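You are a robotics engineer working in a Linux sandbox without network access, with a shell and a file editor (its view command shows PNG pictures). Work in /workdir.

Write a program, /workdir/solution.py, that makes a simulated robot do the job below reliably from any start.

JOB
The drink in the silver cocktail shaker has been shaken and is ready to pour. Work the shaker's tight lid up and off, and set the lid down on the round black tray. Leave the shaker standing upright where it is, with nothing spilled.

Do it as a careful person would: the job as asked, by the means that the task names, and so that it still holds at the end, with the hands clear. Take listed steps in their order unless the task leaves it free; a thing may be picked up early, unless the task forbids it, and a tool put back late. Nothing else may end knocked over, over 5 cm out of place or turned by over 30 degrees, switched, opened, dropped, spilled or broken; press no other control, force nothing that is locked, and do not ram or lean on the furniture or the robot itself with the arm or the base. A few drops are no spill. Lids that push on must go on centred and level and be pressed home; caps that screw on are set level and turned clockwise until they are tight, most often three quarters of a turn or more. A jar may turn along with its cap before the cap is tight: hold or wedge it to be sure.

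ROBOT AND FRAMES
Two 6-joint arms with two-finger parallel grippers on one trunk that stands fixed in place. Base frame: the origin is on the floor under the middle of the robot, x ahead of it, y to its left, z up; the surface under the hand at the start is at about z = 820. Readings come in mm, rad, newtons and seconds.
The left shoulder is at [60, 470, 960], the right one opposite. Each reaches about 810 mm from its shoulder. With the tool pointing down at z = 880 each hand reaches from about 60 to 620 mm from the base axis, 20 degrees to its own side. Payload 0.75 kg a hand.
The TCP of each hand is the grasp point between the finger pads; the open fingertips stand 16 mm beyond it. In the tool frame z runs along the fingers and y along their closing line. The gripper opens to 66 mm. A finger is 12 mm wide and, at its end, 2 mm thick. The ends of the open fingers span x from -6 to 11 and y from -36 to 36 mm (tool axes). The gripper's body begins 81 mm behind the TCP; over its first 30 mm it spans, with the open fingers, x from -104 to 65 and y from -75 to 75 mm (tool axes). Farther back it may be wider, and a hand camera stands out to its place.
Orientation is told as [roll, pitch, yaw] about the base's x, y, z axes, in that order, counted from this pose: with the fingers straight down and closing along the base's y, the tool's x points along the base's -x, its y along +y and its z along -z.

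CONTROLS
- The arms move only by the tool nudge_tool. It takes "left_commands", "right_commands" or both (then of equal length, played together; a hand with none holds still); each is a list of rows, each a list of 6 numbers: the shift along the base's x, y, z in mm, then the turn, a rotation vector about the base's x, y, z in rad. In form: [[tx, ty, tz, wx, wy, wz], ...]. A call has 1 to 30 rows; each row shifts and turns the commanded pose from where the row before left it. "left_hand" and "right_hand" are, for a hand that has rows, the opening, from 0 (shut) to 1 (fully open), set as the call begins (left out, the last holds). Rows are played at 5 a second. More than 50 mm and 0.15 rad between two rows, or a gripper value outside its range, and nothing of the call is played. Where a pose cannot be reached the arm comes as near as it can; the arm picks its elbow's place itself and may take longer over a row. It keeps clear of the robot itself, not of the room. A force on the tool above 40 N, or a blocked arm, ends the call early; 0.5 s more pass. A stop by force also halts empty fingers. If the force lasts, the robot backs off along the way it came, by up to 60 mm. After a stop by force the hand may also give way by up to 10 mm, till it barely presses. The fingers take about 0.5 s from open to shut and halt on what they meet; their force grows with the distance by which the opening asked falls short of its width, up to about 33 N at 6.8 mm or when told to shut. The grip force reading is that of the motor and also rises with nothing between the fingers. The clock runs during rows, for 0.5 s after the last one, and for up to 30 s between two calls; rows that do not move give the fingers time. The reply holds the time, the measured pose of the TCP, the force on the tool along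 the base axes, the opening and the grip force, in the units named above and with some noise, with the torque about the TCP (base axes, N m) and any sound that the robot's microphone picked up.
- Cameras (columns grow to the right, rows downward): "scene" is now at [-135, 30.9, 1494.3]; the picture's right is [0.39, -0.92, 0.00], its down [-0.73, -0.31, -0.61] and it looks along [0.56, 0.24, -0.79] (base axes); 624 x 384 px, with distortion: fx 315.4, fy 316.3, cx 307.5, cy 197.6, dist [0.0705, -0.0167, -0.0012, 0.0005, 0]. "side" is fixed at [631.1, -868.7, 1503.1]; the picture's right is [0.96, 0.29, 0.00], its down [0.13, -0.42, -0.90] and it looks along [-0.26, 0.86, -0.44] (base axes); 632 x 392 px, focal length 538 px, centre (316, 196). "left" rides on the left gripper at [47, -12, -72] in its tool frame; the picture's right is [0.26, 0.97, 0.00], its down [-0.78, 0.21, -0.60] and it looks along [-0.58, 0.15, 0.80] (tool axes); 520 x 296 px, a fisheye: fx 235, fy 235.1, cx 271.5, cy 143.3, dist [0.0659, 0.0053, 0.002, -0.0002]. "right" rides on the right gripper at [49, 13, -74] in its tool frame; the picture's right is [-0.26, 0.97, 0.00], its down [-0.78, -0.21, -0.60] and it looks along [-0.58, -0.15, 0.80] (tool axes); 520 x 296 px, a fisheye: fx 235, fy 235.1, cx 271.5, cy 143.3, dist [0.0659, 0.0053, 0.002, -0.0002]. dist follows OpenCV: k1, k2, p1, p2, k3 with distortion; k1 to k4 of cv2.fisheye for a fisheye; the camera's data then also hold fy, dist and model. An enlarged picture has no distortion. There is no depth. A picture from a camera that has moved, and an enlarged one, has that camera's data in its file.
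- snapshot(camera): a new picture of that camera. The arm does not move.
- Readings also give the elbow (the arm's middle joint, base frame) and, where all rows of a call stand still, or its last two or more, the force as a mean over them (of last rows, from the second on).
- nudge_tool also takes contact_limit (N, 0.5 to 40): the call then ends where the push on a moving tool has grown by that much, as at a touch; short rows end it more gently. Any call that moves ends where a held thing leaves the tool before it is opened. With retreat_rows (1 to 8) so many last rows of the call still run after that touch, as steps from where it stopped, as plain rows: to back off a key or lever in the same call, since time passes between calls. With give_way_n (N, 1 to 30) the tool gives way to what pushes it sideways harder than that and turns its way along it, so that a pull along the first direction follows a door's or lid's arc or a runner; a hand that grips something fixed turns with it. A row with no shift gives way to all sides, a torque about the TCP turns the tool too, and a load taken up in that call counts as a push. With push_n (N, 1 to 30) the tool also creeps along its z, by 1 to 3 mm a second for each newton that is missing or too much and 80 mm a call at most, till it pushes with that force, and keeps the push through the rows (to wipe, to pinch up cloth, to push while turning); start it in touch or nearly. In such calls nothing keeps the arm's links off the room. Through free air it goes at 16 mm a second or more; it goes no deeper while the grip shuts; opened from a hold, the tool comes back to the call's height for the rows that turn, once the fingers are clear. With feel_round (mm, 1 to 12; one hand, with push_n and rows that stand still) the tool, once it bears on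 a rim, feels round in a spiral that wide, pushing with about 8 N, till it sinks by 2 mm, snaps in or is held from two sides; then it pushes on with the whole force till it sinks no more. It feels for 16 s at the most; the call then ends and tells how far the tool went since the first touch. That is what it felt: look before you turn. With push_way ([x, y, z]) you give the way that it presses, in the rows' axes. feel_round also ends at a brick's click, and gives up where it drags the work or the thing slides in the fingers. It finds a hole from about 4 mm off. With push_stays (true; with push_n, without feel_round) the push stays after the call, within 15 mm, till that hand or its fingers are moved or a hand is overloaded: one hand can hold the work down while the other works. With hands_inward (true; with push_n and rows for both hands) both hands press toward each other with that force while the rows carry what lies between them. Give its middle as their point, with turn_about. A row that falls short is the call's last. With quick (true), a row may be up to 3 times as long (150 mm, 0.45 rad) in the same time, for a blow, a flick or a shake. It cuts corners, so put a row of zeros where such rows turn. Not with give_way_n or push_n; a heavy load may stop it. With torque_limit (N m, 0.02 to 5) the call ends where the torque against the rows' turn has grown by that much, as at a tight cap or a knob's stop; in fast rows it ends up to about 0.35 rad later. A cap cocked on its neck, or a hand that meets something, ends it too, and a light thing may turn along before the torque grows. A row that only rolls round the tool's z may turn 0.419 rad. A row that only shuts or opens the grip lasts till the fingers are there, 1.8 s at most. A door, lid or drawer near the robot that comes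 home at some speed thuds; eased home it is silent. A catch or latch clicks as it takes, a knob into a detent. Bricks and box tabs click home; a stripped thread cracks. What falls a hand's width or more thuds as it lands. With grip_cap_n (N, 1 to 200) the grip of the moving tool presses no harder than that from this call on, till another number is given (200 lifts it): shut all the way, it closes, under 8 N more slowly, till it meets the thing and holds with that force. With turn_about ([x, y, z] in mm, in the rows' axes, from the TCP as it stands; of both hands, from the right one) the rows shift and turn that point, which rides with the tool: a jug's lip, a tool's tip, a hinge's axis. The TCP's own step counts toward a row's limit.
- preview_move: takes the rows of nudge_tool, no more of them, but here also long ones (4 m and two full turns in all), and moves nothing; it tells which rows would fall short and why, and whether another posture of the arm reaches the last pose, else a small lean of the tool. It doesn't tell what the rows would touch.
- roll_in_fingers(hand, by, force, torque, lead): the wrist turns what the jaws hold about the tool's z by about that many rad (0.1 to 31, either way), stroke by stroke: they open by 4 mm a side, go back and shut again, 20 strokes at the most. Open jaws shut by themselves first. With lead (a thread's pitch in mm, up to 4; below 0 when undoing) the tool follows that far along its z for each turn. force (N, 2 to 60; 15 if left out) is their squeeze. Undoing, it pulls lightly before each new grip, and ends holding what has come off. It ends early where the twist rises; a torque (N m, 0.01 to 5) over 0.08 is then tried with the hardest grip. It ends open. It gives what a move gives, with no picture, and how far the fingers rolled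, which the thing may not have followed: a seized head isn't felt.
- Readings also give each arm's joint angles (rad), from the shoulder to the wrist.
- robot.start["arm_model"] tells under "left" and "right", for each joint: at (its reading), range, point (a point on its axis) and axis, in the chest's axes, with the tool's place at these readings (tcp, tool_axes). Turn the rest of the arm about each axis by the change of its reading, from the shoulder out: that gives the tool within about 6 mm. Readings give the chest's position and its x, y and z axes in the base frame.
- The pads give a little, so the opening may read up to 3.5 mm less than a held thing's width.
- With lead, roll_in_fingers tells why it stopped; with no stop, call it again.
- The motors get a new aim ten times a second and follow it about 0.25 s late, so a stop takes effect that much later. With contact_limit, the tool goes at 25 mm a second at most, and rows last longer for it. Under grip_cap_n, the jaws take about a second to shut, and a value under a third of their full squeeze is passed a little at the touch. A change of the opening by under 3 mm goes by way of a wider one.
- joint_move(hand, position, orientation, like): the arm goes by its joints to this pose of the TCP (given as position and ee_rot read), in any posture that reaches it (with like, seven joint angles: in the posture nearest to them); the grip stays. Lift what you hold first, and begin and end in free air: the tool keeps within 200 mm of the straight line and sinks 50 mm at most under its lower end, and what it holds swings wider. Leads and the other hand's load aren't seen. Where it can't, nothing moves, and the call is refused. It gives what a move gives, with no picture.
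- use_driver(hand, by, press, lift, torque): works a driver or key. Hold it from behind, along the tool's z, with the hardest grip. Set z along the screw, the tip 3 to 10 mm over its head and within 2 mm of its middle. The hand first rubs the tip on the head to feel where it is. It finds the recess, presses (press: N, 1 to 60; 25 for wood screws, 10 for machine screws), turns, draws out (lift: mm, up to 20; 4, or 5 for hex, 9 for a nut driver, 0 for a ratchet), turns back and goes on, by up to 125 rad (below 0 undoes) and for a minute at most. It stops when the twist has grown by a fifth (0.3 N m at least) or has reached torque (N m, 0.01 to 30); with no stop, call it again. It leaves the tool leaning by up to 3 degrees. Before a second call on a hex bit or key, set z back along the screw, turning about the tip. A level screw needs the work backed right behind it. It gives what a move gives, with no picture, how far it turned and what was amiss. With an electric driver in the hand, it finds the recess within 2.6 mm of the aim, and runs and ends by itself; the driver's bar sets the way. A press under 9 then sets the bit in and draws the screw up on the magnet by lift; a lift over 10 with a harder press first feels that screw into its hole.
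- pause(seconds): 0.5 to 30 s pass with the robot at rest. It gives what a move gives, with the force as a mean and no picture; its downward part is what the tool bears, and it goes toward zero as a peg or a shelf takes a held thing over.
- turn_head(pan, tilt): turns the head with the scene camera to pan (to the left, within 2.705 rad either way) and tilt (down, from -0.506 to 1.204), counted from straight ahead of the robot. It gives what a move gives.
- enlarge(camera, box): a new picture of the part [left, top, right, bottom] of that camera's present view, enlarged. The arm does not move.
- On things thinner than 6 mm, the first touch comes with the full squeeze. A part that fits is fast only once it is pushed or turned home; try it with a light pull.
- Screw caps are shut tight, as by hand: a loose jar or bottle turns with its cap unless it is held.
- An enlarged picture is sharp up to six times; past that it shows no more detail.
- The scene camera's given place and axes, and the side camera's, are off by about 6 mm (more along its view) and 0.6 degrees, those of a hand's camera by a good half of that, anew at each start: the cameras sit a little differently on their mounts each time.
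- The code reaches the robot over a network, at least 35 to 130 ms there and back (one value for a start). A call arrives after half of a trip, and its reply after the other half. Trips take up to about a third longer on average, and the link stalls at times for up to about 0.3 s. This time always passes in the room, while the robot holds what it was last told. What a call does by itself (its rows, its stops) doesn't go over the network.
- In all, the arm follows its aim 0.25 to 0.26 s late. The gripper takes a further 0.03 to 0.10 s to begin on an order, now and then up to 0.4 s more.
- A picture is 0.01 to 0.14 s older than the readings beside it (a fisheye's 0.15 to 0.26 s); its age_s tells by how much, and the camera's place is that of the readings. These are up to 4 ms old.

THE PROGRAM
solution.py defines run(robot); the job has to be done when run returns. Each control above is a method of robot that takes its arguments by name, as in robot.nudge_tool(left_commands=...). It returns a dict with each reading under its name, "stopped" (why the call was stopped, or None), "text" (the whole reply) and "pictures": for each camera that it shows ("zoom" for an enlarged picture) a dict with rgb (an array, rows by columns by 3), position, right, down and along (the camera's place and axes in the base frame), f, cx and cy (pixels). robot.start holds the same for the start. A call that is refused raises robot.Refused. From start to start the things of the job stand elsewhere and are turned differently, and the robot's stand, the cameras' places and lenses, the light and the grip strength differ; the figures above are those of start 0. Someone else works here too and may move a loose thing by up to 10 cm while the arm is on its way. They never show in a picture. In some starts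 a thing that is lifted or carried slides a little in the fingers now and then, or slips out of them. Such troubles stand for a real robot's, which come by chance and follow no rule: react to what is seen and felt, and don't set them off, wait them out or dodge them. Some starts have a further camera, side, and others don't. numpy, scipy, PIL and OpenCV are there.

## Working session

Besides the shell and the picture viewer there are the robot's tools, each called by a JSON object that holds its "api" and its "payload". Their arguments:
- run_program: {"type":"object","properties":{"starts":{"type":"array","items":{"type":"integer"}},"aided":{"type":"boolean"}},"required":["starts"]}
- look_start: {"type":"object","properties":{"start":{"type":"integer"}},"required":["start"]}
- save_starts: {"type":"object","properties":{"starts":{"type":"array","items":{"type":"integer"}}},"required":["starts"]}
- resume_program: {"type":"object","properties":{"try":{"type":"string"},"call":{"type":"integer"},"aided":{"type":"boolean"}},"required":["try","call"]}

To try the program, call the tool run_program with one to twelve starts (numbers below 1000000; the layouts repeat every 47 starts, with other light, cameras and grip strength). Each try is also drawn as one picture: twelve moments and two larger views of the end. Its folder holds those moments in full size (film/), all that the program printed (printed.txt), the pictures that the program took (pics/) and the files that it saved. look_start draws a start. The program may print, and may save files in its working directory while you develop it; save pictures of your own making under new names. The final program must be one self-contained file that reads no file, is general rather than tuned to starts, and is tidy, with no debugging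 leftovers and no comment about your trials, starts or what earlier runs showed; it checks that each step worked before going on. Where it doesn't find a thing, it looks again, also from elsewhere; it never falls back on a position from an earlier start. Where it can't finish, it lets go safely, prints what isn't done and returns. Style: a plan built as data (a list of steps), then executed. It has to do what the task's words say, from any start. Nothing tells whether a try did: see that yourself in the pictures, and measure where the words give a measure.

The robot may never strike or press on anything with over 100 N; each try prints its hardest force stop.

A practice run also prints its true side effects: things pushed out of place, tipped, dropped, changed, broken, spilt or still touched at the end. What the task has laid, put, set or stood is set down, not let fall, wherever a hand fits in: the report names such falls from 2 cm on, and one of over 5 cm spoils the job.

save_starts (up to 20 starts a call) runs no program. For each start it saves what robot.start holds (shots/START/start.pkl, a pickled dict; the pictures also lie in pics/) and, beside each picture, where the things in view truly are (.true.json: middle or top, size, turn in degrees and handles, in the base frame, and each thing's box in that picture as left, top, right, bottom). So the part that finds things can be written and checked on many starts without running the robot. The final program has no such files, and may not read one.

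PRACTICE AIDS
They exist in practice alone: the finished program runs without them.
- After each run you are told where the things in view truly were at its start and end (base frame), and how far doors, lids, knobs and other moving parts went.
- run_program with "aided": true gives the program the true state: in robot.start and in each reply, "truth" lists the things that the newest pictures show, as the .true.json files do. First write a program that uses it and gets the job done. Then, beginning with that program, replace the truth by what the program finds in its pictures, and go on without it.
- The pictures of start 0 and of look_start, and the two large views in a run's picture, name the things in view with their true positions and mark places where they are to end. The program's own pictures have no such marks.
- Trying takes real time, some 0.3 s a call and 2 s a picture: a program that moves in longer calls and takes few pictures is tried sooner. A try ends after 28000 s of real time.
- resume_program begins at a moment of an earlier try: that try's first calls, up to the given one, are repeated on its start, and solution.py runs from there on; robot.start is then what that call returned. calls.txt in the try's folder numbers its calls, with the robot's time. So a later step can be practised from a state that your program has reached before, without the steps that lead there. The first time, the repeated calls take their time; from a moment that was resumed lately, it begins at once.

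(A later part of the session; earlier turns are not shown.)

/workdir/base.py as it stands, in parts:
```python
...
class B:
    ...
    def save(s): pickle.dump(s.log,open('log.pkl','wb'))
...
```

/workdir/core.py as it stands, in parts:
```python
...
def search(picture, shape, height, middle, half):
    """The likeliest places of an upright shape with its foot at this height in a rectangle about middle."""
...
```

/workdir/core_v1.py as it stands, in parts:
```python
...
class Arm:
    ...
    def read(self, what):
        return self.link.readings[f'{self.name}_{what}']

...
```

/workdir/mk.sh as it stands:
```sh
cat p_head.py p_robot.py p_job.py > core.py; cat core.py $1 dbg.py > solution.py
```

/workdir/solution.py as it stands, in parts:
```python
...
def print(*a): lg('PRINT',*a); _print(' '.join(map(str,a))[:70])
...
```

{"api": "run_program", "payload": {"starts": [152,155,157,162,165,171], "aided": true}}

```text
start 152: the program ran to its end; ended at 367 s after 248 calls; force stops 0; side effects: none; picture: runs/048_start152/film.png
truly, at the start (base frame, mm): cocktail shaker middle [506.0, -62.0, 903.0], turned -68.0 degrees; round tray middle [482.0, 357.0, 832.0], turned -167.0 degrees; shaker lid middle [506.0, -62.0, 1005.0], turned -68.0 degrees; cocktail cherry middle [629.0, -134.0, 833.0], turned -40.0 degrees
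truly, at the end (base frame, mm): cocktail shaker middle [506.0, -61.0, 903.0], turned -65.0 degrees; round tray middle [482.0, 357.0, 832.0], turned -167.0 degrees; shaker lid middle [501.0, 358.0, 852.0], turned -29.0 degrees; sugar glass middle [490.0, 650.0, 855.0], turned -90.0 degrees; bar spoon middle [605.0, -490.0, 824.0], turned -88.0 degrees; muddler middle [665.0, -470.0, 834.0], turned -93.0 degrees
truly, parts that move: right glass cupboard door turns from 0 (shut) to 108 (open) degrees: 0 at the start, 0 to 0 on the way, 0 at the end
Could not work the lid off: stopped in row 1 (left hand): the held thi
Could not clear the shaker: practice drop at 128
Could not lift the lid: stopped in row 12 (left hand): the held thing 
Done: the lid is set down on the tray and the shaker stands open.

start 155: the program ran to its end; ended at 308 s after 185 calls; force stops 0; side effects: none; picture: runs/048_start155/film.png
truly, at the start (base frame, mm): cocktail shaker middle [383.0, 58.0, 903.0], turned 8.0 degrees; round tray middle [573.0, 359.0, 832.0], turned -12.0 degrees; shaker lid middle [383.0, 58.0, 1005.0], turned 8.0 degrees; cocktail cherry middle [629.0, -84.0, 833.0], turned -40.0 degrees; shot glass middle [635.0, 21.0, 850.0], turned -90.0 degrees; cocktail cherry middle [629.0, -152.0, 833.0], turned 60.0 degrees
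truly, at the end (base frame, mm): cocktail shaker middle [387.0, 57.0, 903.0], turned 7.0 degrees; round tray middle [574.0, 368.0, 832.0], turned -12.0 degrees; sugar glass middle [430.0, 641.0, 855.0], turned -90.0 degrees; shaker lid middle [562.0, 341.0, 853.0], turned 136.0 degrees; bar spoon middle [605.0, -440.0, 824.0], turned -88.0 degrees; teaspoon middle [575.0, 641.0, 827.0], turned -10.0 degrees; muddler middle [665.0, -420.0, 834.0], turned -93.0 degrees; jigger middle [630.0, -685.0, 864.0], turned -90.0 degrees
truly, parts that move: right glass cupboard door turns from 0 (shut) to 108 (open) degrees: 0 at the start, 0 to 0 on the way, 0 at the end; left glass cupboard door turns from 0 (shut) to 108 (open) degrees: 0 at the start, 0 to 0 on the way, 0 at the end
Could not clear the shaker: practice drop at 74
Done: the lid is set down on the tray and the shaker stands open.

start 157: the program ran to its end; ended at 253 s after 181 calls; force stops 0; side effects: none; picture: runs/048_start157/film.png
truly, at the start (base frame, mm): cocktail shaker middle [505.0, -57.0, 903.0], turned 168.0 degrees; round tray middle [482.0, 363.0, 832.0], turned 93.0 degrees; shaker lid middle [505.0, -57.0, 1005.0], turned 168.0 degrees; cocktail cherry middle [629.0, -134.0, 833.0], turned -40.0 degrees; cocktail cherry middle [629.0, -202.0, 833.0], turned 60.0 degrees; shot glass middle [635.0, 75.0, 850.0], turned -90.0 degrees; garnish dish middle [645.0, -170.0, 835.0], turned -88.0 degrees
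truly, at the end (base frame, mm): cocktail shaker middle [511.0, -59.0, 903.0], turned 165.0 degrees; round tray middle [477.0, 358.0, 832.0], turned 94.0 degrees; shaker lid middle [495.0, 376.0, 853.0], turned 155.0 degrees; sugar glass middle [430.0, 615.0, 855.0], turned -90.0 degrees; bar spoon middle [605.0, -490.0, 824.0], turned -88.0 degrees; teaspoon middle [575.0, 615.0, 827.0], turned -10.0 degrees; muddler middle [665.0, -470.0, 834.0], turned -93.0 degrees; cocktail glass middle [720.0, 615.0, 890.0], turned -90.0 degrees
truly, parts that move: right glass cupboard door turns from 0 (shut) to 108 (open) degrees: 0 at the start, 0 to 0 on the way, 0 at the end; left glass cupboard door turns from 0 (shut) to 108 (open) degrees: 0 at the start, 0 to 0 on the way, 0 at the end; ice bucket handle turns from 93 (shut) to -93 (open) degrees: 93 at the start, 93 to 93 on the way, 93 at the end
Could not clear the shaker: practice drop at 63
Done: the lid is set down on the tray and the shaker stands open.

start 162: the program ran to its end; ended at 295 s after 187 calls; force stops 0; side effects: none; picture: runs/048_start162/film.png
truly, at the start (base frame, mm): cocktail shaker middle [470.0, -4.0, 903.0], turned -120.0 degrees; round tray middle [576.0, 368.0, 832.0], turned 169.0 degrees; shaker lid middle [470.0, -4.0, 1005.0], turned -120.0 degrees
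truly, at the end (base frame, mm): cocktail shaker middle [469.0, -5.0, 903.0], turned -121.0 degrees; round tray middle [576.0, 368.0, 832.0], turned 169.0 degrees; shaker lid middle [491.0, 296.0, 853.0], turned 18.0 degrees; sugar glass middle [480.0, 640.0, 855.0], turned -90.0 degrees; bar spoon middle [655.0, -440.0, 824.0], turned -88.0 degrees; teaspoon middle [625.0, 640.0, 827.0], turned -10.0 degrees
truly, parts that move: right glass cupboard door turns from 0 (shut) to 108 (open) degrees: 0 at the start, 0 to 0 on the way, 0 at the end
Could not clear the shaker: practice drop at 34
Done: the lid is set down on the tray and the shaker stands open.

start 165: the program ran to its end; ended at 235 s after 163 calls; force stops 0; side effects: none; picture: runs/048_start165/film.png
truly, at the start (base frame, mm): cocktail shaker middle [439.0, 26.0, 903.0], turned 161.0 degrees; round tray middle [535.0, 290.0, 832.0], turned 85.0 degrees; shaker lid middle [439.0, 26.0, 1005.0], turned 161.0 degrees
truly, at the end (base frame, mm): cocktail shaker middle [446.0, 28.0, 903.0], turned 156.0 degrees; round tray middle [535.0, 290.0, 832.0], turned 85.0 degrees; sugar glass middle [480.0, 543.0, 855.0], turned -90.0 degrees; shaker lid middle [523.0, 277.0, 852.0], turned 170.0 degrees; teaspoon middle [625.0, 543.0, 827.0], turned -10.0 degrees; tongs middle [460.0, 758.0, 835.0], turned -87.0 degrees; ice bucket handle middle [596.0, 821.0, 987.0], turned to 93.0 degrees (shut 93.0, open -93.0); bar spoon middle [655.0, -540.0, 824.0], turned -88.0 degrees
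truly, parts that move: ice bucket handle turns from 93 (shut) to -93 (open) degrees: 93 at the start, 93 to 93 on the way, 93 at the end; right glass cupboard door turns from 0 (shut) to 108 (open) degrees: 0 at the start, 0 to 0 on the way, 0 at the end
Could not clear the shaker: practice drop at 114
Done: the lid is set down on the tray and the shaker stands open.

start 171: the program ran to its end; ended at 237 s after 167 calls; force stops 0; side effects: none; picture: runs/048_start171/film.png
truly, at the start (base frame, mm): cocktail shaker middle [468.0, 13.0, 903.0], turned 177.0 degrees; round tray middle [556.0, 429.0, 832.0], turned -82.0 degrees; shaker lid middle [468.0, 13.0, 1005.0], turned 177.0 degrees
truly, at the end (base frame, mm): cocktail shaker middle [471.0, 15.0, 903.0], turned 177.0 degrees; round tray middle [556.0, 429.0, 832.0], turned -81.0 degrees; shaker lid middle [563.0, 414.0, 852.0], turned -132.0 degrees; bar spoon middle [605.0, -440.0, 824.0], turned -88.0 degrees; sugar glass middle [489.0, 700.0, 855.0], turned -90.0 degrees; muddler middle [665.0, -420.0, 834.0], turned -93.0 degrees; jigger middle [630.0, -685.0, 864.0], turned -90.0 degrees
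truly, parts that move: right glass cupboard door turns from 0 (shut) to 108 (open) degrees: 0 at the start, 0 to 0 on the way, 0 at the end
Could not clear the shaker: practice drop at 140
Done: the lid is set down on the tray and the shaker stands open.
```

```bash
cd /workdir; sh mk.sh; cp core.py solution.py; cp core.py cand_048.py; awk 'length>120{print FILENAME": "FNR}' solution.py; python -m pyflakes solution.py 2>&1 | head; python - <<'EOF'
import ast,re,collections
s=open('solution.py').read(); t=ast.parse(s)
names=set()
for n in ast.walk(t):
    if isinstance(n,(ast.FunctionDef,ast.ClassDef)): names.add(n.name)
    if isinstance(n,ast.Name) and isinstance(n.ctx,ast.Store): names.add(n.id)
    if isinstance(n,ast.Attribute) and isinstance(n.ctx,ast.Store): names.add(n.attr)
print('used once:',[n for n in names if len(re.findall(r'\b'+n+r'\b',s))<2])
print([l for l in s.split('\n') if re.search(r'truth|open\(|imwrite|pickle|trial run|start \d|debug|TODO',l)])
EOF
grep -n '#' solution.py | cut -c1-150; wc -l solution.py
```

```text
python3.13: No module named pyflakes
used once: ['run']
[]
17:SEEN, SURE = .14, .21  # how well an outline must fit a picture
18:ASTRAY = 12.  # how far the shaker may end from where it stood
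19:ROUNDS = 12  # how often the robot takes stock and plans
21:# A round thing: stretches of its wall, its sharp rings and the inner corner of a recess
22:# in its foot, as (height, radius), and the height of the part whose place matters most.
53:# ---------------------------------------------------------------- geometry
96:# ------------------------------------------------------------------ vision
212:# Rounds of a fit, coarse to fine: blur (px), gap (mm), new trials, trials kept.
252:# The ways a loose lid comes to rest: upright, leaning, on its side, on its knob.
293:# One finger in tool axes, y counted from its pad: edges (from, to, samples) and corners.
329:# ------------------------------------------------------------------- robot
375:    # The way in to a grip, in tool axes: along it the hand's camera keeps the target in sight.
380:        self.climb = climb  # how steeply the hand rises as it leaves a thing
572:# ------------------------------------------------------------------- grips
574:# A way to take the lid: the dip of the fingers, their roll (1 or -1) and the part taken,
575:# 0 for the knob and 1 or -1 for a side of the rim.
578:FOOT_REACH = 775.  # how far from the shoulder a hand still gets round the shaker's foot
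661:# --------------------------------------------------------------------- job
759:        self.right = Arm(self.link, 'right', climb=.12)  # much higher, its fingers would wedge on the flaring wall
1086 solution.py
```

{"api": "run_program", "payload": {"starts": [36,37,38,39,40,41,42,43,44,45,46]}}

```text
start 36: the program ran to its end; ended at 153 s after 114 calls; force stops 0; side effects: none; picture: runs/049_start36/film.png
truly, at the start (base frame, mm): cocktail shaker middle [414.0, 112.0, 903.0], turned -148.0 degrees; round tray middle [621.0, 398.0, 832.0], turned -179.0 degrees; shaker lid middle [414.0, 112.0, 1005.0], turned -148.0 degrees; cocktail cherry middle [629.0, -134.0, 833.0], turned -40.0 degrees; shot glass middle [656.0, 30.0, 850.0], turned -90.0 degrees; shot glass middle [656.0, 110.0, 850.0], turned -90.0 degrees
truly, at the end (base frame, mm): cocktail shaker middle [416.0, 114.0, 903.0], turned -148.0 degrees; round tray middle [621.0, 398.0, 832.0], turned -179.0 degrees; sugar glass middle [451.0, 650.0, 855.0], turned -90.0 degrees; shaker lid middle [616.0, 398.0, 852.0], turned -115.0 degrees; bar spoon middle [605.0, -490.0, 824.0], turned -88.0 degrees; muddler middle [665.0, -470.0, 834.0], turned -93.0 degrees; teaspoon middle [596.0, 650.0, 827.0], turned -10.0 degrees
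truly, parts that move: right glass cupboard door turns from 0 (shut) to 108 (open) degrees: 0 at the start, 0 to 0 on the way, 0 at the end
Done: the lid is set down on the tray and the shaker stands open.

start 37: the program ran to its end; ended at 141 s after 108 calls; force stops 0; side effects: none; picture: runs/049_start37/film.png
truly, at the start (base frame, mm): cocktail shaker middle [376.0, -40.0, 903.0], turned 43.0 degrees; round tray middle [469.0, 437.0, 832.0], turned -178.0 degrees; shaker lid middle [376.0, -40.0, 1005.0], turned 43.0 degrees; cocktail cherry middle [579.0, -202.0, 833.0], turned 60.0 degrees; shot glass middle [585.0, 72.0, 850.0], turned -90.0 degrees; cocktail cherry middle [579.0, -134.0, 833.0], turned -40.0 degrees; shot glass middle [585.0, 152.0, 850.0], turned -90.0 degrees; garnish dish middle [595.0, -170.0, 835.0], turned -88.0 degrees; cocktail cherry middle [611.0, -168.0, 833.0], turned 10.0 degrees; cocktail cherry middle [611.0, -236.0, 833.0], turned 110.0 degrees; cocktail cherry middle [611.0, -100.0, 833.0], turned -90.0 degrees
truly, at the end (base frame, mm): cocktail shaker middle [383.0, -38.0, 903.0], turned 31.0 degrees; round tray middle [469.0, 437.0, 832.0], turned -178.0 degrees; shaker lid middle [454.0, 424.0, 852.0], turned 85.0 degrees; bar spoon middle [555.0, -490.0, 824.0], turned -88.0 degrees; sugar glass middle [380.0, 692.0, 855.0], turned -90.0 degrees; muddler middle [615.0, -470.0, 834.0], turned -93.0 degrees; teaspoon middle [525.0, 692.0, 827.0], turned -10.0 degrees; cocktail glass middle [670.0, 692.0, 890.0], turned -90.0 degrees; jigger middle [580.0, -735.0, 864.0], turned -90.0 degrees; ice bucket handle middle [496.0, 871.0, 987.0], turned to 93.0 degrees (shut 93.0,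 open -93.0); cocktail cherry middle [611.0, -236.0, 833.0], turned 110.0 degrees
truly, parts that move: ice bucket handle turns from 93 (shut) to -93 (open) degrees: 93 at the start, 93 to 93 on the way, 93 at the end; right glass cupboard door turns from 0 (shut) to 108 (open) degrees: 0 at the start, 0 to 0 on the way, 0 at the end
Done: the lid is set down on the tray and the shaker stands open.

start 38: the program ran to its end; ended at 145 s after 116 calls; force stops 0; side effects: none; picture: runs/049_start38/film.png
truly, at the start (base frame, mm): cocktail shaker middle [494.0, 74.0, 903.0], turned 89.0 degrees; round tray middle [608.0, 441.0, 832.0], turned -6.0 degrees; shaker lid middle [494.0, 74.0, 1005.0], turned 89.0 degrees; shot glass middle [663.0, 160.0, 850.0], turned -90.0 degrees; shot glass middle [663.0, 80.0, 850.0], turned -90.0 degrees; cocktail cherry middle [629.0, -84.0, 833.0], turned -40.0 degrees
truly, at the end (base frame, mm): cocktail shaker middle [497.0, 75.0, 903.0], turned 84.0 degrees; round tray middle [608.0, 441.0, 832.0], turned -6.0 degrees; shaker lid middle [593.0, 437.0, 852.0], turned 121.0 degrees; sugar glass middle [458.0, 700.0, 855.0], turned -90.0 degrees; bar spoon middle [605.0, -440.0, 824.0], turned -88.0 degrees; muddler middle [665.0, -420.0, 834.0], turned -93.0 degrees; jigger middle [630.0, -685.0, 864.0], turned -90.0 degrees
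truly, parts that move: right glass cupboard door turns from 0 (shut) to 108 (open) degrees: 0 at the start, 0 to 0 on the way, 0 at the end
Done: the lid is set down on the tray and the shaker stands open.

start 39: the program ran to its end; ended at 143 s after 111 calls; force stops 0; side effects: none; picture: runs/049_start39/film.png
truly, at the start (base frame, mm): cocktail shaker middle [488.0, -31.0, 903.0], turned -174.0 degrees; round tray middle [471.0, 401.0, 832.0], turned -175.0 degrees; shaker lid middle [488.0, -31.0, 1005.0], turned -174.0 degrees; cocktail cherry middle [579.0, -134.0, 833.0], turned -40.0 degrees; shot glass middle [585.0, 72.0, 850.0], turned -90.0 degrees; cocktail cherry middle [579.0, -202.0, 833.0], turned 60.0 degrees; shot glass middle [585.0, 152.0, 850.0], turned -90.0 degrees; garnish dish middle [595.0, -170.0, 835.0], turned -88.0 degrees; cocktail cherry middle [611.0, -100.0, 833.0], turned -90.0 degrees; cocktail cherry middle [611.0, -168.0, 833.0], turned 10.0 degrees; cocktail cherry middle [611.0, -236.0, 833.0], turned 110.0 degrees
truly, at the end (base frame, mm): cocktail shaker middle [493.0, -29.0, 903.0], turned 179.0 degrees; round tray middle [471.0, 401.0, 832.0], turned -175.0 degrees; shaker lid middle [480.0, 402.0, 852.0], turned -142.0 degrees; bar spoon middle [555.0, -490.0, 824.0], turned -88.0 degrees; sugar glass middle [380.0, 692.0, 855.0], turned -90.0 degrees; muddler middle [615.0, -470.0, 834.0], turned -93.0 degrees; teaspoon middle [525.0, 692.0, 827.0], turned -10.0 degrees; cocktail glass middle [670.0, 692.0, 890.0], turned -90.0 degrees; jigger middle [580.0, -735.0, 864.0], turned -90.0 degrees; ice bucket handle middle [496.0, 871.0, 987.0], turned to 93.0 degrees (shut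 93.0, open -93.0); cocktail cherry middle [611.0, -236.0, 833.0], turned 110.0 degrees
truly, parts that move: ice bucket handle turns from 93 (shut) to -93 (open) degrees: 93 at the start, 93 to 93 on the way, 93 at the end; right glass cupboard door turns from 0 (shut) to 108 (open) degrees: 0 at the start, 0 to 0 on the way, 0 at the end
Done: the lid is set down on the tray and the shaker stands open.

start 40: the program ran to its end; ended at 159 s after 120 calls; force stops 0; side effects: none; picture: runs/049_start40/film.png
truly, at the start (base frame, mm): cocktail shaker middle [474.0, 92.0, 903.0], turned -39.0 degrees; round tray middle [550.0, 368.0, 832.0], turned -5.0 degrees; shaker lid middle [474.0, 92.0, 1005.0], turned -39.0 degrees; cocktail cherry middle [629.0, -134.0, 833.0], turned -40.0 degrees; cocktail cherry middle [629.0, -202.0, 833.0], turned 60.0 degrees
truly, at the end (base frame, mm): cocktail shaker middle [482.0, 93.0, 903.0], turned -48.0 degrees; round tray middle [550.0, 368.0, 832.0], turned -5.0 degrees; shaker lid middle [536.0, 358.0, 852.0], turned -23.0 degrees; sugar glass middle [489.0, 650.0, 855.0], turned -90.0 degrees; bar spoon middle [605.0, -490.0, 824.0], turned -88.0 degrees; muddler middle [665.0, -470.0, 834.0], turned -93.0 degrees
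truly, parts that move: right glass cupboard door turns from 0 (shut) to 108 (open) degrees: 0 at the start, 0 to 0 on the way, 0 at the end
Done: the lid is set down on the tray and the shaker stands open.

start 41: the program ran to its end; ended at 204 s after 153 calls; force stops 0; side effects: none; picture: runs/049_start41/film.png
truly, at the start (base frame, mm): cocktail shaker middle [442.0, -47.0, 903.0], turned -44.0 degrees; round tray middle [476.0, 317.0, 832.0], turned -89.0 degrees; shaker lid middle [442.0, -47.0, 1005.0], turned -44.0 degrees; cocktail cherry middle [629.0, -202.0, 833.0], turned 60.0 degrees; cocktail cherry middle [629.0, -134.0, 833.0], turned -40.0 degrees; shot glass middle [635.0, 60.0, 850.0], turned -90.0 degrees; garnish dish middle [645.0, -170.0, 835.0], turned -88.0 degrees; shot glass middle [635.0, -20.0, 850.0], turned -90.0 degrees
truly, at the end (base frame, mm): cocktail shaker middle [442.0, -46.0, 903.0], turned -44.0 degrees; round tray middle [476.0, 317.0, 832.0], turned -89.0 degrees; sugar glass middle [430.0, 600.0, 855.0], turned -90.0 degrees; shaker lid middle [483.0, 313.0, 852.0], turned -8.0 degrees; bar spoon middle [605.0, -490.0, 824.0], turned -88.0 degrees; teaspoon middle [575.0, 600.0, 827.0], turned -10.0 degrees; muddler middle [665.0, -470.0, 834.0], turned -93.0 degrees; cocktail glass middle [720.0, 600.0, 890.0], turned -90.0 degrees
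truly, parts that move: right glass cupboard door turns from 0 (shut) to 108 (open) degrees: 0 at the start, 0 to 0 on the way, 0 at the end; left glass cupboard door turns from 0 (shut) to 108 (open) degrees: 0 at the start, 0 to 0 on the way, 0 at the end
Could not work the lid off: stopped in row 4 (left hand): the held thing left the tool; the commanded pose is now the measured one
Done: the lid is set down on the tray and the shaker stands open.

start 42: the program ran to its end; ended at 156 s after 118 calls; force stops 0; side effects: none; picture: runs/049_start42/film.png
truly, at the start (base frame, mm): cocktail shaker middle [396.0, -59.0, 903.0], turned -66.0 degrees; round tray middle [500.0, 341.0, 832.0], turned 76.0 degrees; shaker lid middle [396.0, -59.0, 1005.0], turned -66.0 degrees; cocktail cherry middle [629.0, -184.0, 833.0], turned -40.0 degrees; cocktail cherry middle [629.0, -252.0, 833.0], turned 60.0 degrees; garnish dish middle [645.0, -220.0, 835.0], turned -88.0 degrees; cocktail cherry middle [661.0, -150.0, 833.0], turned -90.0 degrees; cocktail cherry middle [661.0, -218.0, 833.0], turned 10.0 degrees; shot glass middle [635.0, 9.0, 850.0], turned -90.0 degrees; shot glass middle [635.0, 89.0, 850.0], turned -90.0 degrees; cocktail cherry middle [661.0, -286.0, 833.0], turned 110.0 degrees
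truly, at the end (base frame, mm): cocktail shaker middle [403.0, -57.0, 903.0], turned -75.0 degrees; round tray middle [500.0, 341.0, 832.0], turned 76.0 degrees; sugar glass middle [430.0, 629.0, 855.0], turned -90.0 degrees; shaker lid middle [499.0, 330.0, 852.0], turned -37.0 degrees; bar spoon middle [605.0, -540.0, 824.0], turned -88.0 degrees; teaspoon middle [575.0, 629.0, 827.0], turned -10.0 degrees; ice bucket handle middle [546.0, 821.0, 987.0], turned to 93.0 degrees (shut 93.0, open -93.0); muddler middle [665.0, -520.0, 834.0], turned -93.0 degrees; cocktail glass middle [720.0, 629.0, 890.0], turned -90.0 degrees; cocktail cherry middle [629.0, -252.0, 833.0], turned 60.0 degrees
truly, parts that move: ice bucket handle turns from 93 (shut) to -93 (open) degrees: 93 at the start, 93 to 93 on the way, 93 at the end; right glass cupboard door turns from 0 (shut) to 108 (open) degrees: 0 at the start, 0 to 0 on the way, 0 at the end
Done: the lid is set down on the tray and the shaker stands open.

start 43: the program ran to its end; ended at 147 s after 113 calls; force stops 0; side effects: none; picture: runs/049_start43/film.png
truly, at the start (base frame, mm): cocktail shaker middle [457.0, -161.0, 903.0], turned 156.0 degrees; round tray middle [506.0, 309.0, 832.0], turned -1.0 degrees; shaker lid middle [457.0, -161.0, 1005.0], turned 156.0 degrees
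truly, at the end (base frame, mm): cocktail shaker middle [461.0, -160.0, 903.0], turned 151.0 degrees; round tray middle [506.0, 309.0, 832.0], turned -1.0 degrees; sugar glass middle [480.0, 548.0, 855.0], turned -90.0 degrees; shaker lid middle [501.0, 305.0, 852.0], turned 179.0 degrees; teaspoon middle [625.0, 548.0, 827.0], turned -10.0 degrees; bar spoon middle [655.0, -540.0, 824.0], turned -88.0 degrees; ice bucket handle middle [596.0, 821.0, 987.0], turned to 93.0 degrees (shut 93.0, open -93.0); tongs middle [460.0, 763.0, 835.0], turned -87.0 degrees
truly, parts that move: ice bucket handle turns from 93 (shut) to -93 (open) degrees: 93 at the start, 93 to 93 on the way, 93 at the end; right glass cupboard door turns from 0 (shut) to 108 (open) degrees: 0 at the start, 0 to 0 on the way, 0 at the end
Done: the lid is set down on the tray and the shaker stands open.

start 44: the program ran to its end; ended at 152 s after 116 calls; force stops 0; side effects: none; picture: runs/049_start44/film.png
truly, at the start (base frame, mm): cocktail shaker middle [459.0, 29.0, 903.0], turned 22.0 degrees; round tray middle [631.0, 421.0, 832.0], turned -106.0 degrees; shaker lid middle [459.0, 29.0, 1005.0], turned 22.0 degrees; cocktail cherry middle [629.0, -134.0, 833.0], turned -40.0 degrees; shot glass middle [635.0, 86.0, 850.0], turned -90.0 degrees; shot glass middle [635.0, 166.0, 850.0], turned -90.0 degrees
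truly, at the end (base frame, mm): cocktail shaker middle [461.0, 30.0, 903.0], turned 21.0 degrees; round tray middle [631.0, 421.0, 832.0], turned -105.0 degrees; sugar glass middle [430.0, 706.0, 855.0], turned -90.0 degrees; bar spoon middle [605.0, -490.0, 824.0], turned -88.0 degrees; shaker lid middle [634.0, 424.0, 852.0], turned 60.0 degrees; muddler middle [665.0, -470.0, 834.0], turned -93.0 degrees
truly, parts that move: right glass cupboard door turns from 0 (shut) to 108 (open) degrees: 0 at the start, 0 to 0 on the way, 0 at the end; ice bucket handle turns from 93 (shut) to -93 (open) degrees: 93 at the start, 93 to 93 on the way, 93 at the end
Done: the lid is set down on the tray and the shaker stands open.

start 45: the program ran to its end; ended at 151 s after 116 calls; force stops 0; side effects: none; picture: runs/049_start45/film.png
truly, at the start (base frame, mm): cocktail shaker middle [425.0, 53.0, 903.0], turned 26.0 degrees; round tray middle [594.0, 396.0, 832.0], turned 100.0 degrees; shaker lid middle [425.0, 53.0, 1005.0], turned 26.0 degrees; shot glass middle [635.0, 138.0, 850.0], turned -90.0 degrees; shot glass middle [635.0, 58.0, 850.0], turned -90.0 degrees; cocktail cherry middle [629.0, -134.0, 833.0], turned -40.0 degrees
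truly, at the end (base frame, mm): cocktail shaker middle [432.0, 55.0, 903.0], turned 22.0 degrees; round tray middle [594.0, 396.0, 832.0], turned 101.0 degrees; shaker lid middle [585.0, 391.0, 852.0], turned 58.0 degrees; sugar glass middle [430.0, 678.0, 855.0], turned -90.0 degrees; bar spoon middle [605.0, -490.0, 824.0], turned -88.0 degrees; muddler middle [665.0, -470.0, 834.0], turned -93.0 degrees; teaspoon middle [575.0, 678.0, 827.0], turned -10.0 degrees
truly, parts that move: right glass cupboard door turns from 0 (shut) to 108 (open) degrees: 0 at the start, 0 to 0 on the way, 0 at the end
Done: the lid is set down on the tray and the shaker stands open.

start 46: the program ran to its end; ended at 141 s after 113 calls; force stops 0; side effects: none; picture: runs/049_start46/film.png
truly, at the start (base frame, mm): cocktail shaker middle [368.0, 51.0, 903.0], turned -111.0 degrees; round tray middle [445.0, 320.0, 832.0], turned -172.0 degrees; shaker lid middle [368.0, 51.0, 1005.0], turned -111.0 degrees; shot glass middle [585.0, -28.0, 850.0], turned -90.0 degrees; shot glass middle [585.0, 52.0, 850.0], turned -90.0 degrees; cocktail cherry middle [579.0, -134.0, 833.0], turned -40.0 degrees; cocktail cherry middle [611.0, -100.0, 833.0], turned -90.0 degrees; cocktail cherry middle [579.0, -202.0, 833.0], turned 60.0 degrees; garnish dish middle [595.0, -170.0, 835.0], turned -88.0 degrees; sugar glass middle [380.0, 592.0, 855.0], turned -90.0 degrees; cocktail cherry middle [611.0, -168.0, 833.0], turned 10.0 degrees
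truly, at the end (base frame, mm): cocktail shaker middle [367.0, 59.0, 903.0], turned -106.0 degrees; round tray middle [445.0, 320.0, 832.0], turned -172.0 degrees; sugar glass middle [380.0, 592.0, 855.0], turned -90.0 degrees; shaker lid middle [449.0, 317.0, 852.0], turned -77.0 degrees; bar spoon middle [555.0, -490.0, 824.0], turned -88.0 degrees; teaspoon middle [525.0, 592.0, 827.0], turned -10.0 degrees; muddler middle [615.0, -470.0, 834.0], turned -93.0 degrees; cocktail glass middle [670.0, 592.0, 890.0], turned -90.0 degrees; jigger middle [580.0, -735.0, 864.0], turned -90.0 degrees; ice bucket handle middle [496.0, 871.0, 987.0], turned to 93.0 degrees (shut 93.0, open -93.0)
truly, parts that move: ice bucket handle turns from 93 (shut) to -93 (open) degrees: 93 at the start, 93 to 93 on the way, 93 at the end; right glass cupboard door turns from 0 (shut) to 108 (open) degrees: 0 at the start, 0 to 0 on the way, 0 at the end
Done: the lid is set down on the tray and the shaker stands open.
```

```bash
cd /workdir; ls runs/049_start41/film; python - <<'EOF'
from PIL import Image, ImageDraw
import glob
ims=[]
for s in range(36,47):
    f=sorted(glob.glob(f'runs/049_start{s}/film/*.png'))[-1]
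    im=Image.open(f).convert('RGB'); im=im.resize((480,int(480*im.size[1]/im.size[0])),Image.LANCZOS)
    ImageDraw.Draw(im).text((5,5),f'{s} {f.split("/")[-1]}',fill=(255,255,0)); ims.append(im)
w,h=ims[0].size
sheet=Image.new('RGB',(4*w,3*h))
for i,im in enumerate(ims): sheet.paste(im,(i%4*w,i//4*h))
sheet.save('v_ends.png'); print(sheet.size)
EOF
cmp solution.py cand_048.py && echo same
```

```text
00_0s.png
01_7s.png
02_26s.png
03_47s.png
04_65s.png
05_84s.png
06_96s.png
07_115s.png
08_130s.png
09_164s.png
10_194s.png
11_204s.png
(1920, 900)
same
```

View /workdir/v_ends.png

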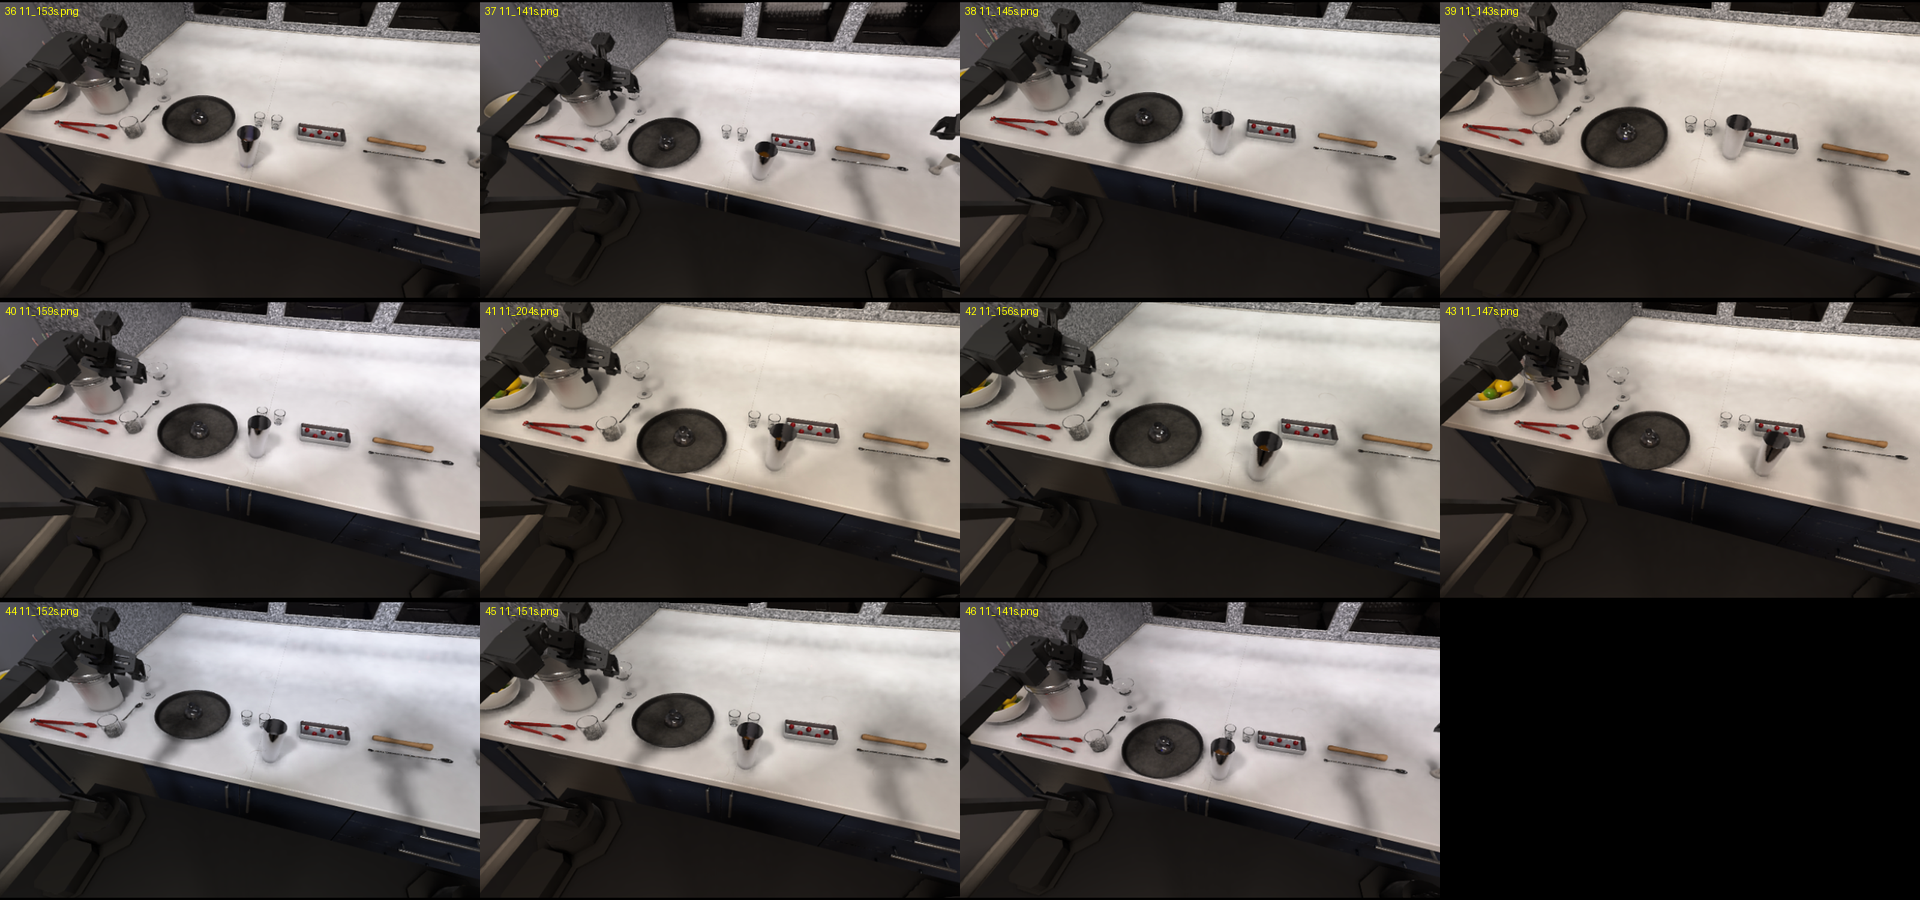

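View /workdir/runs/049_start41/film.png

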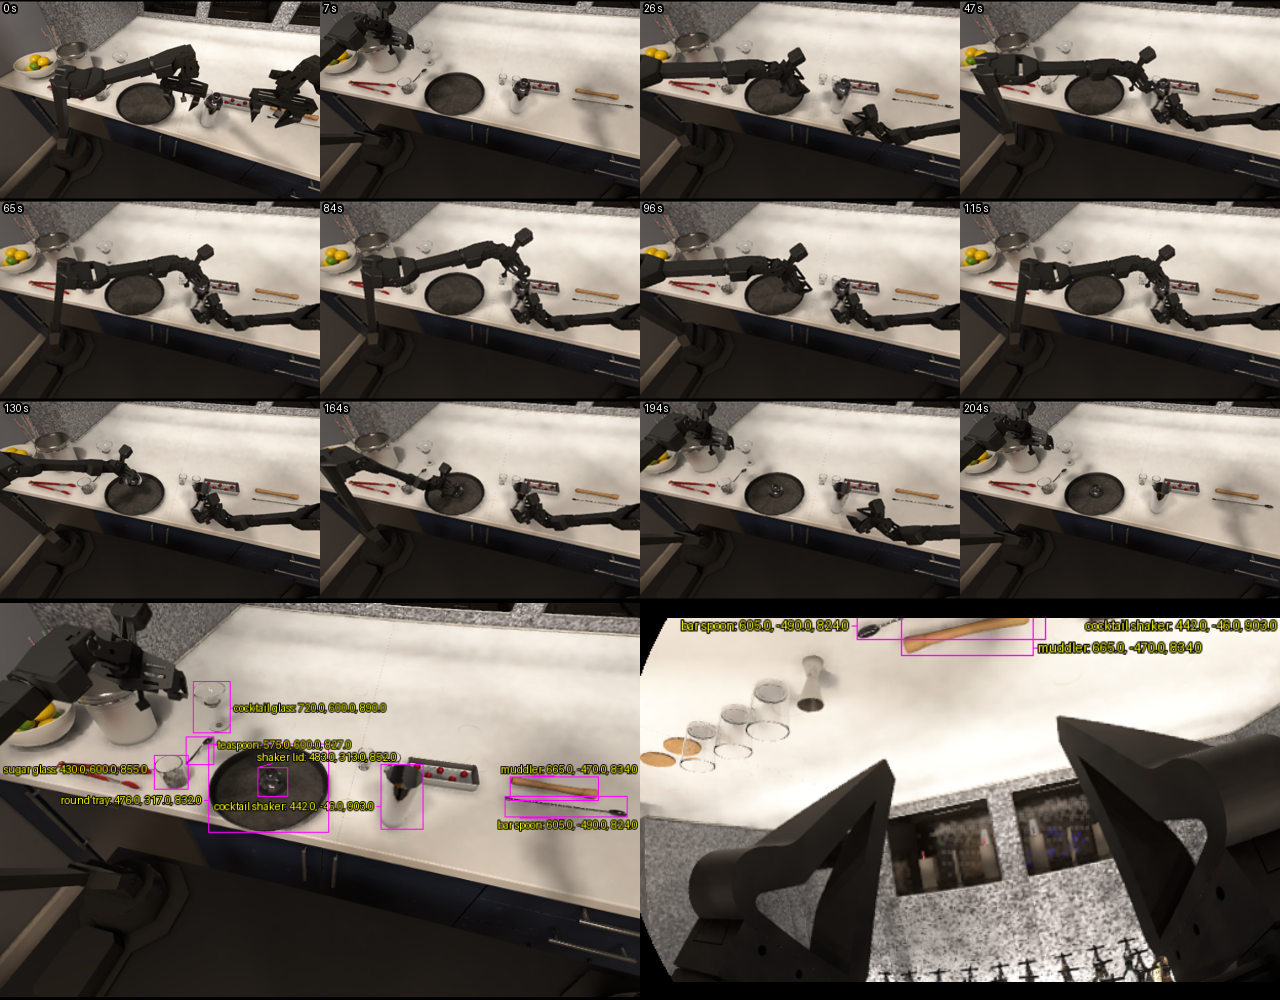

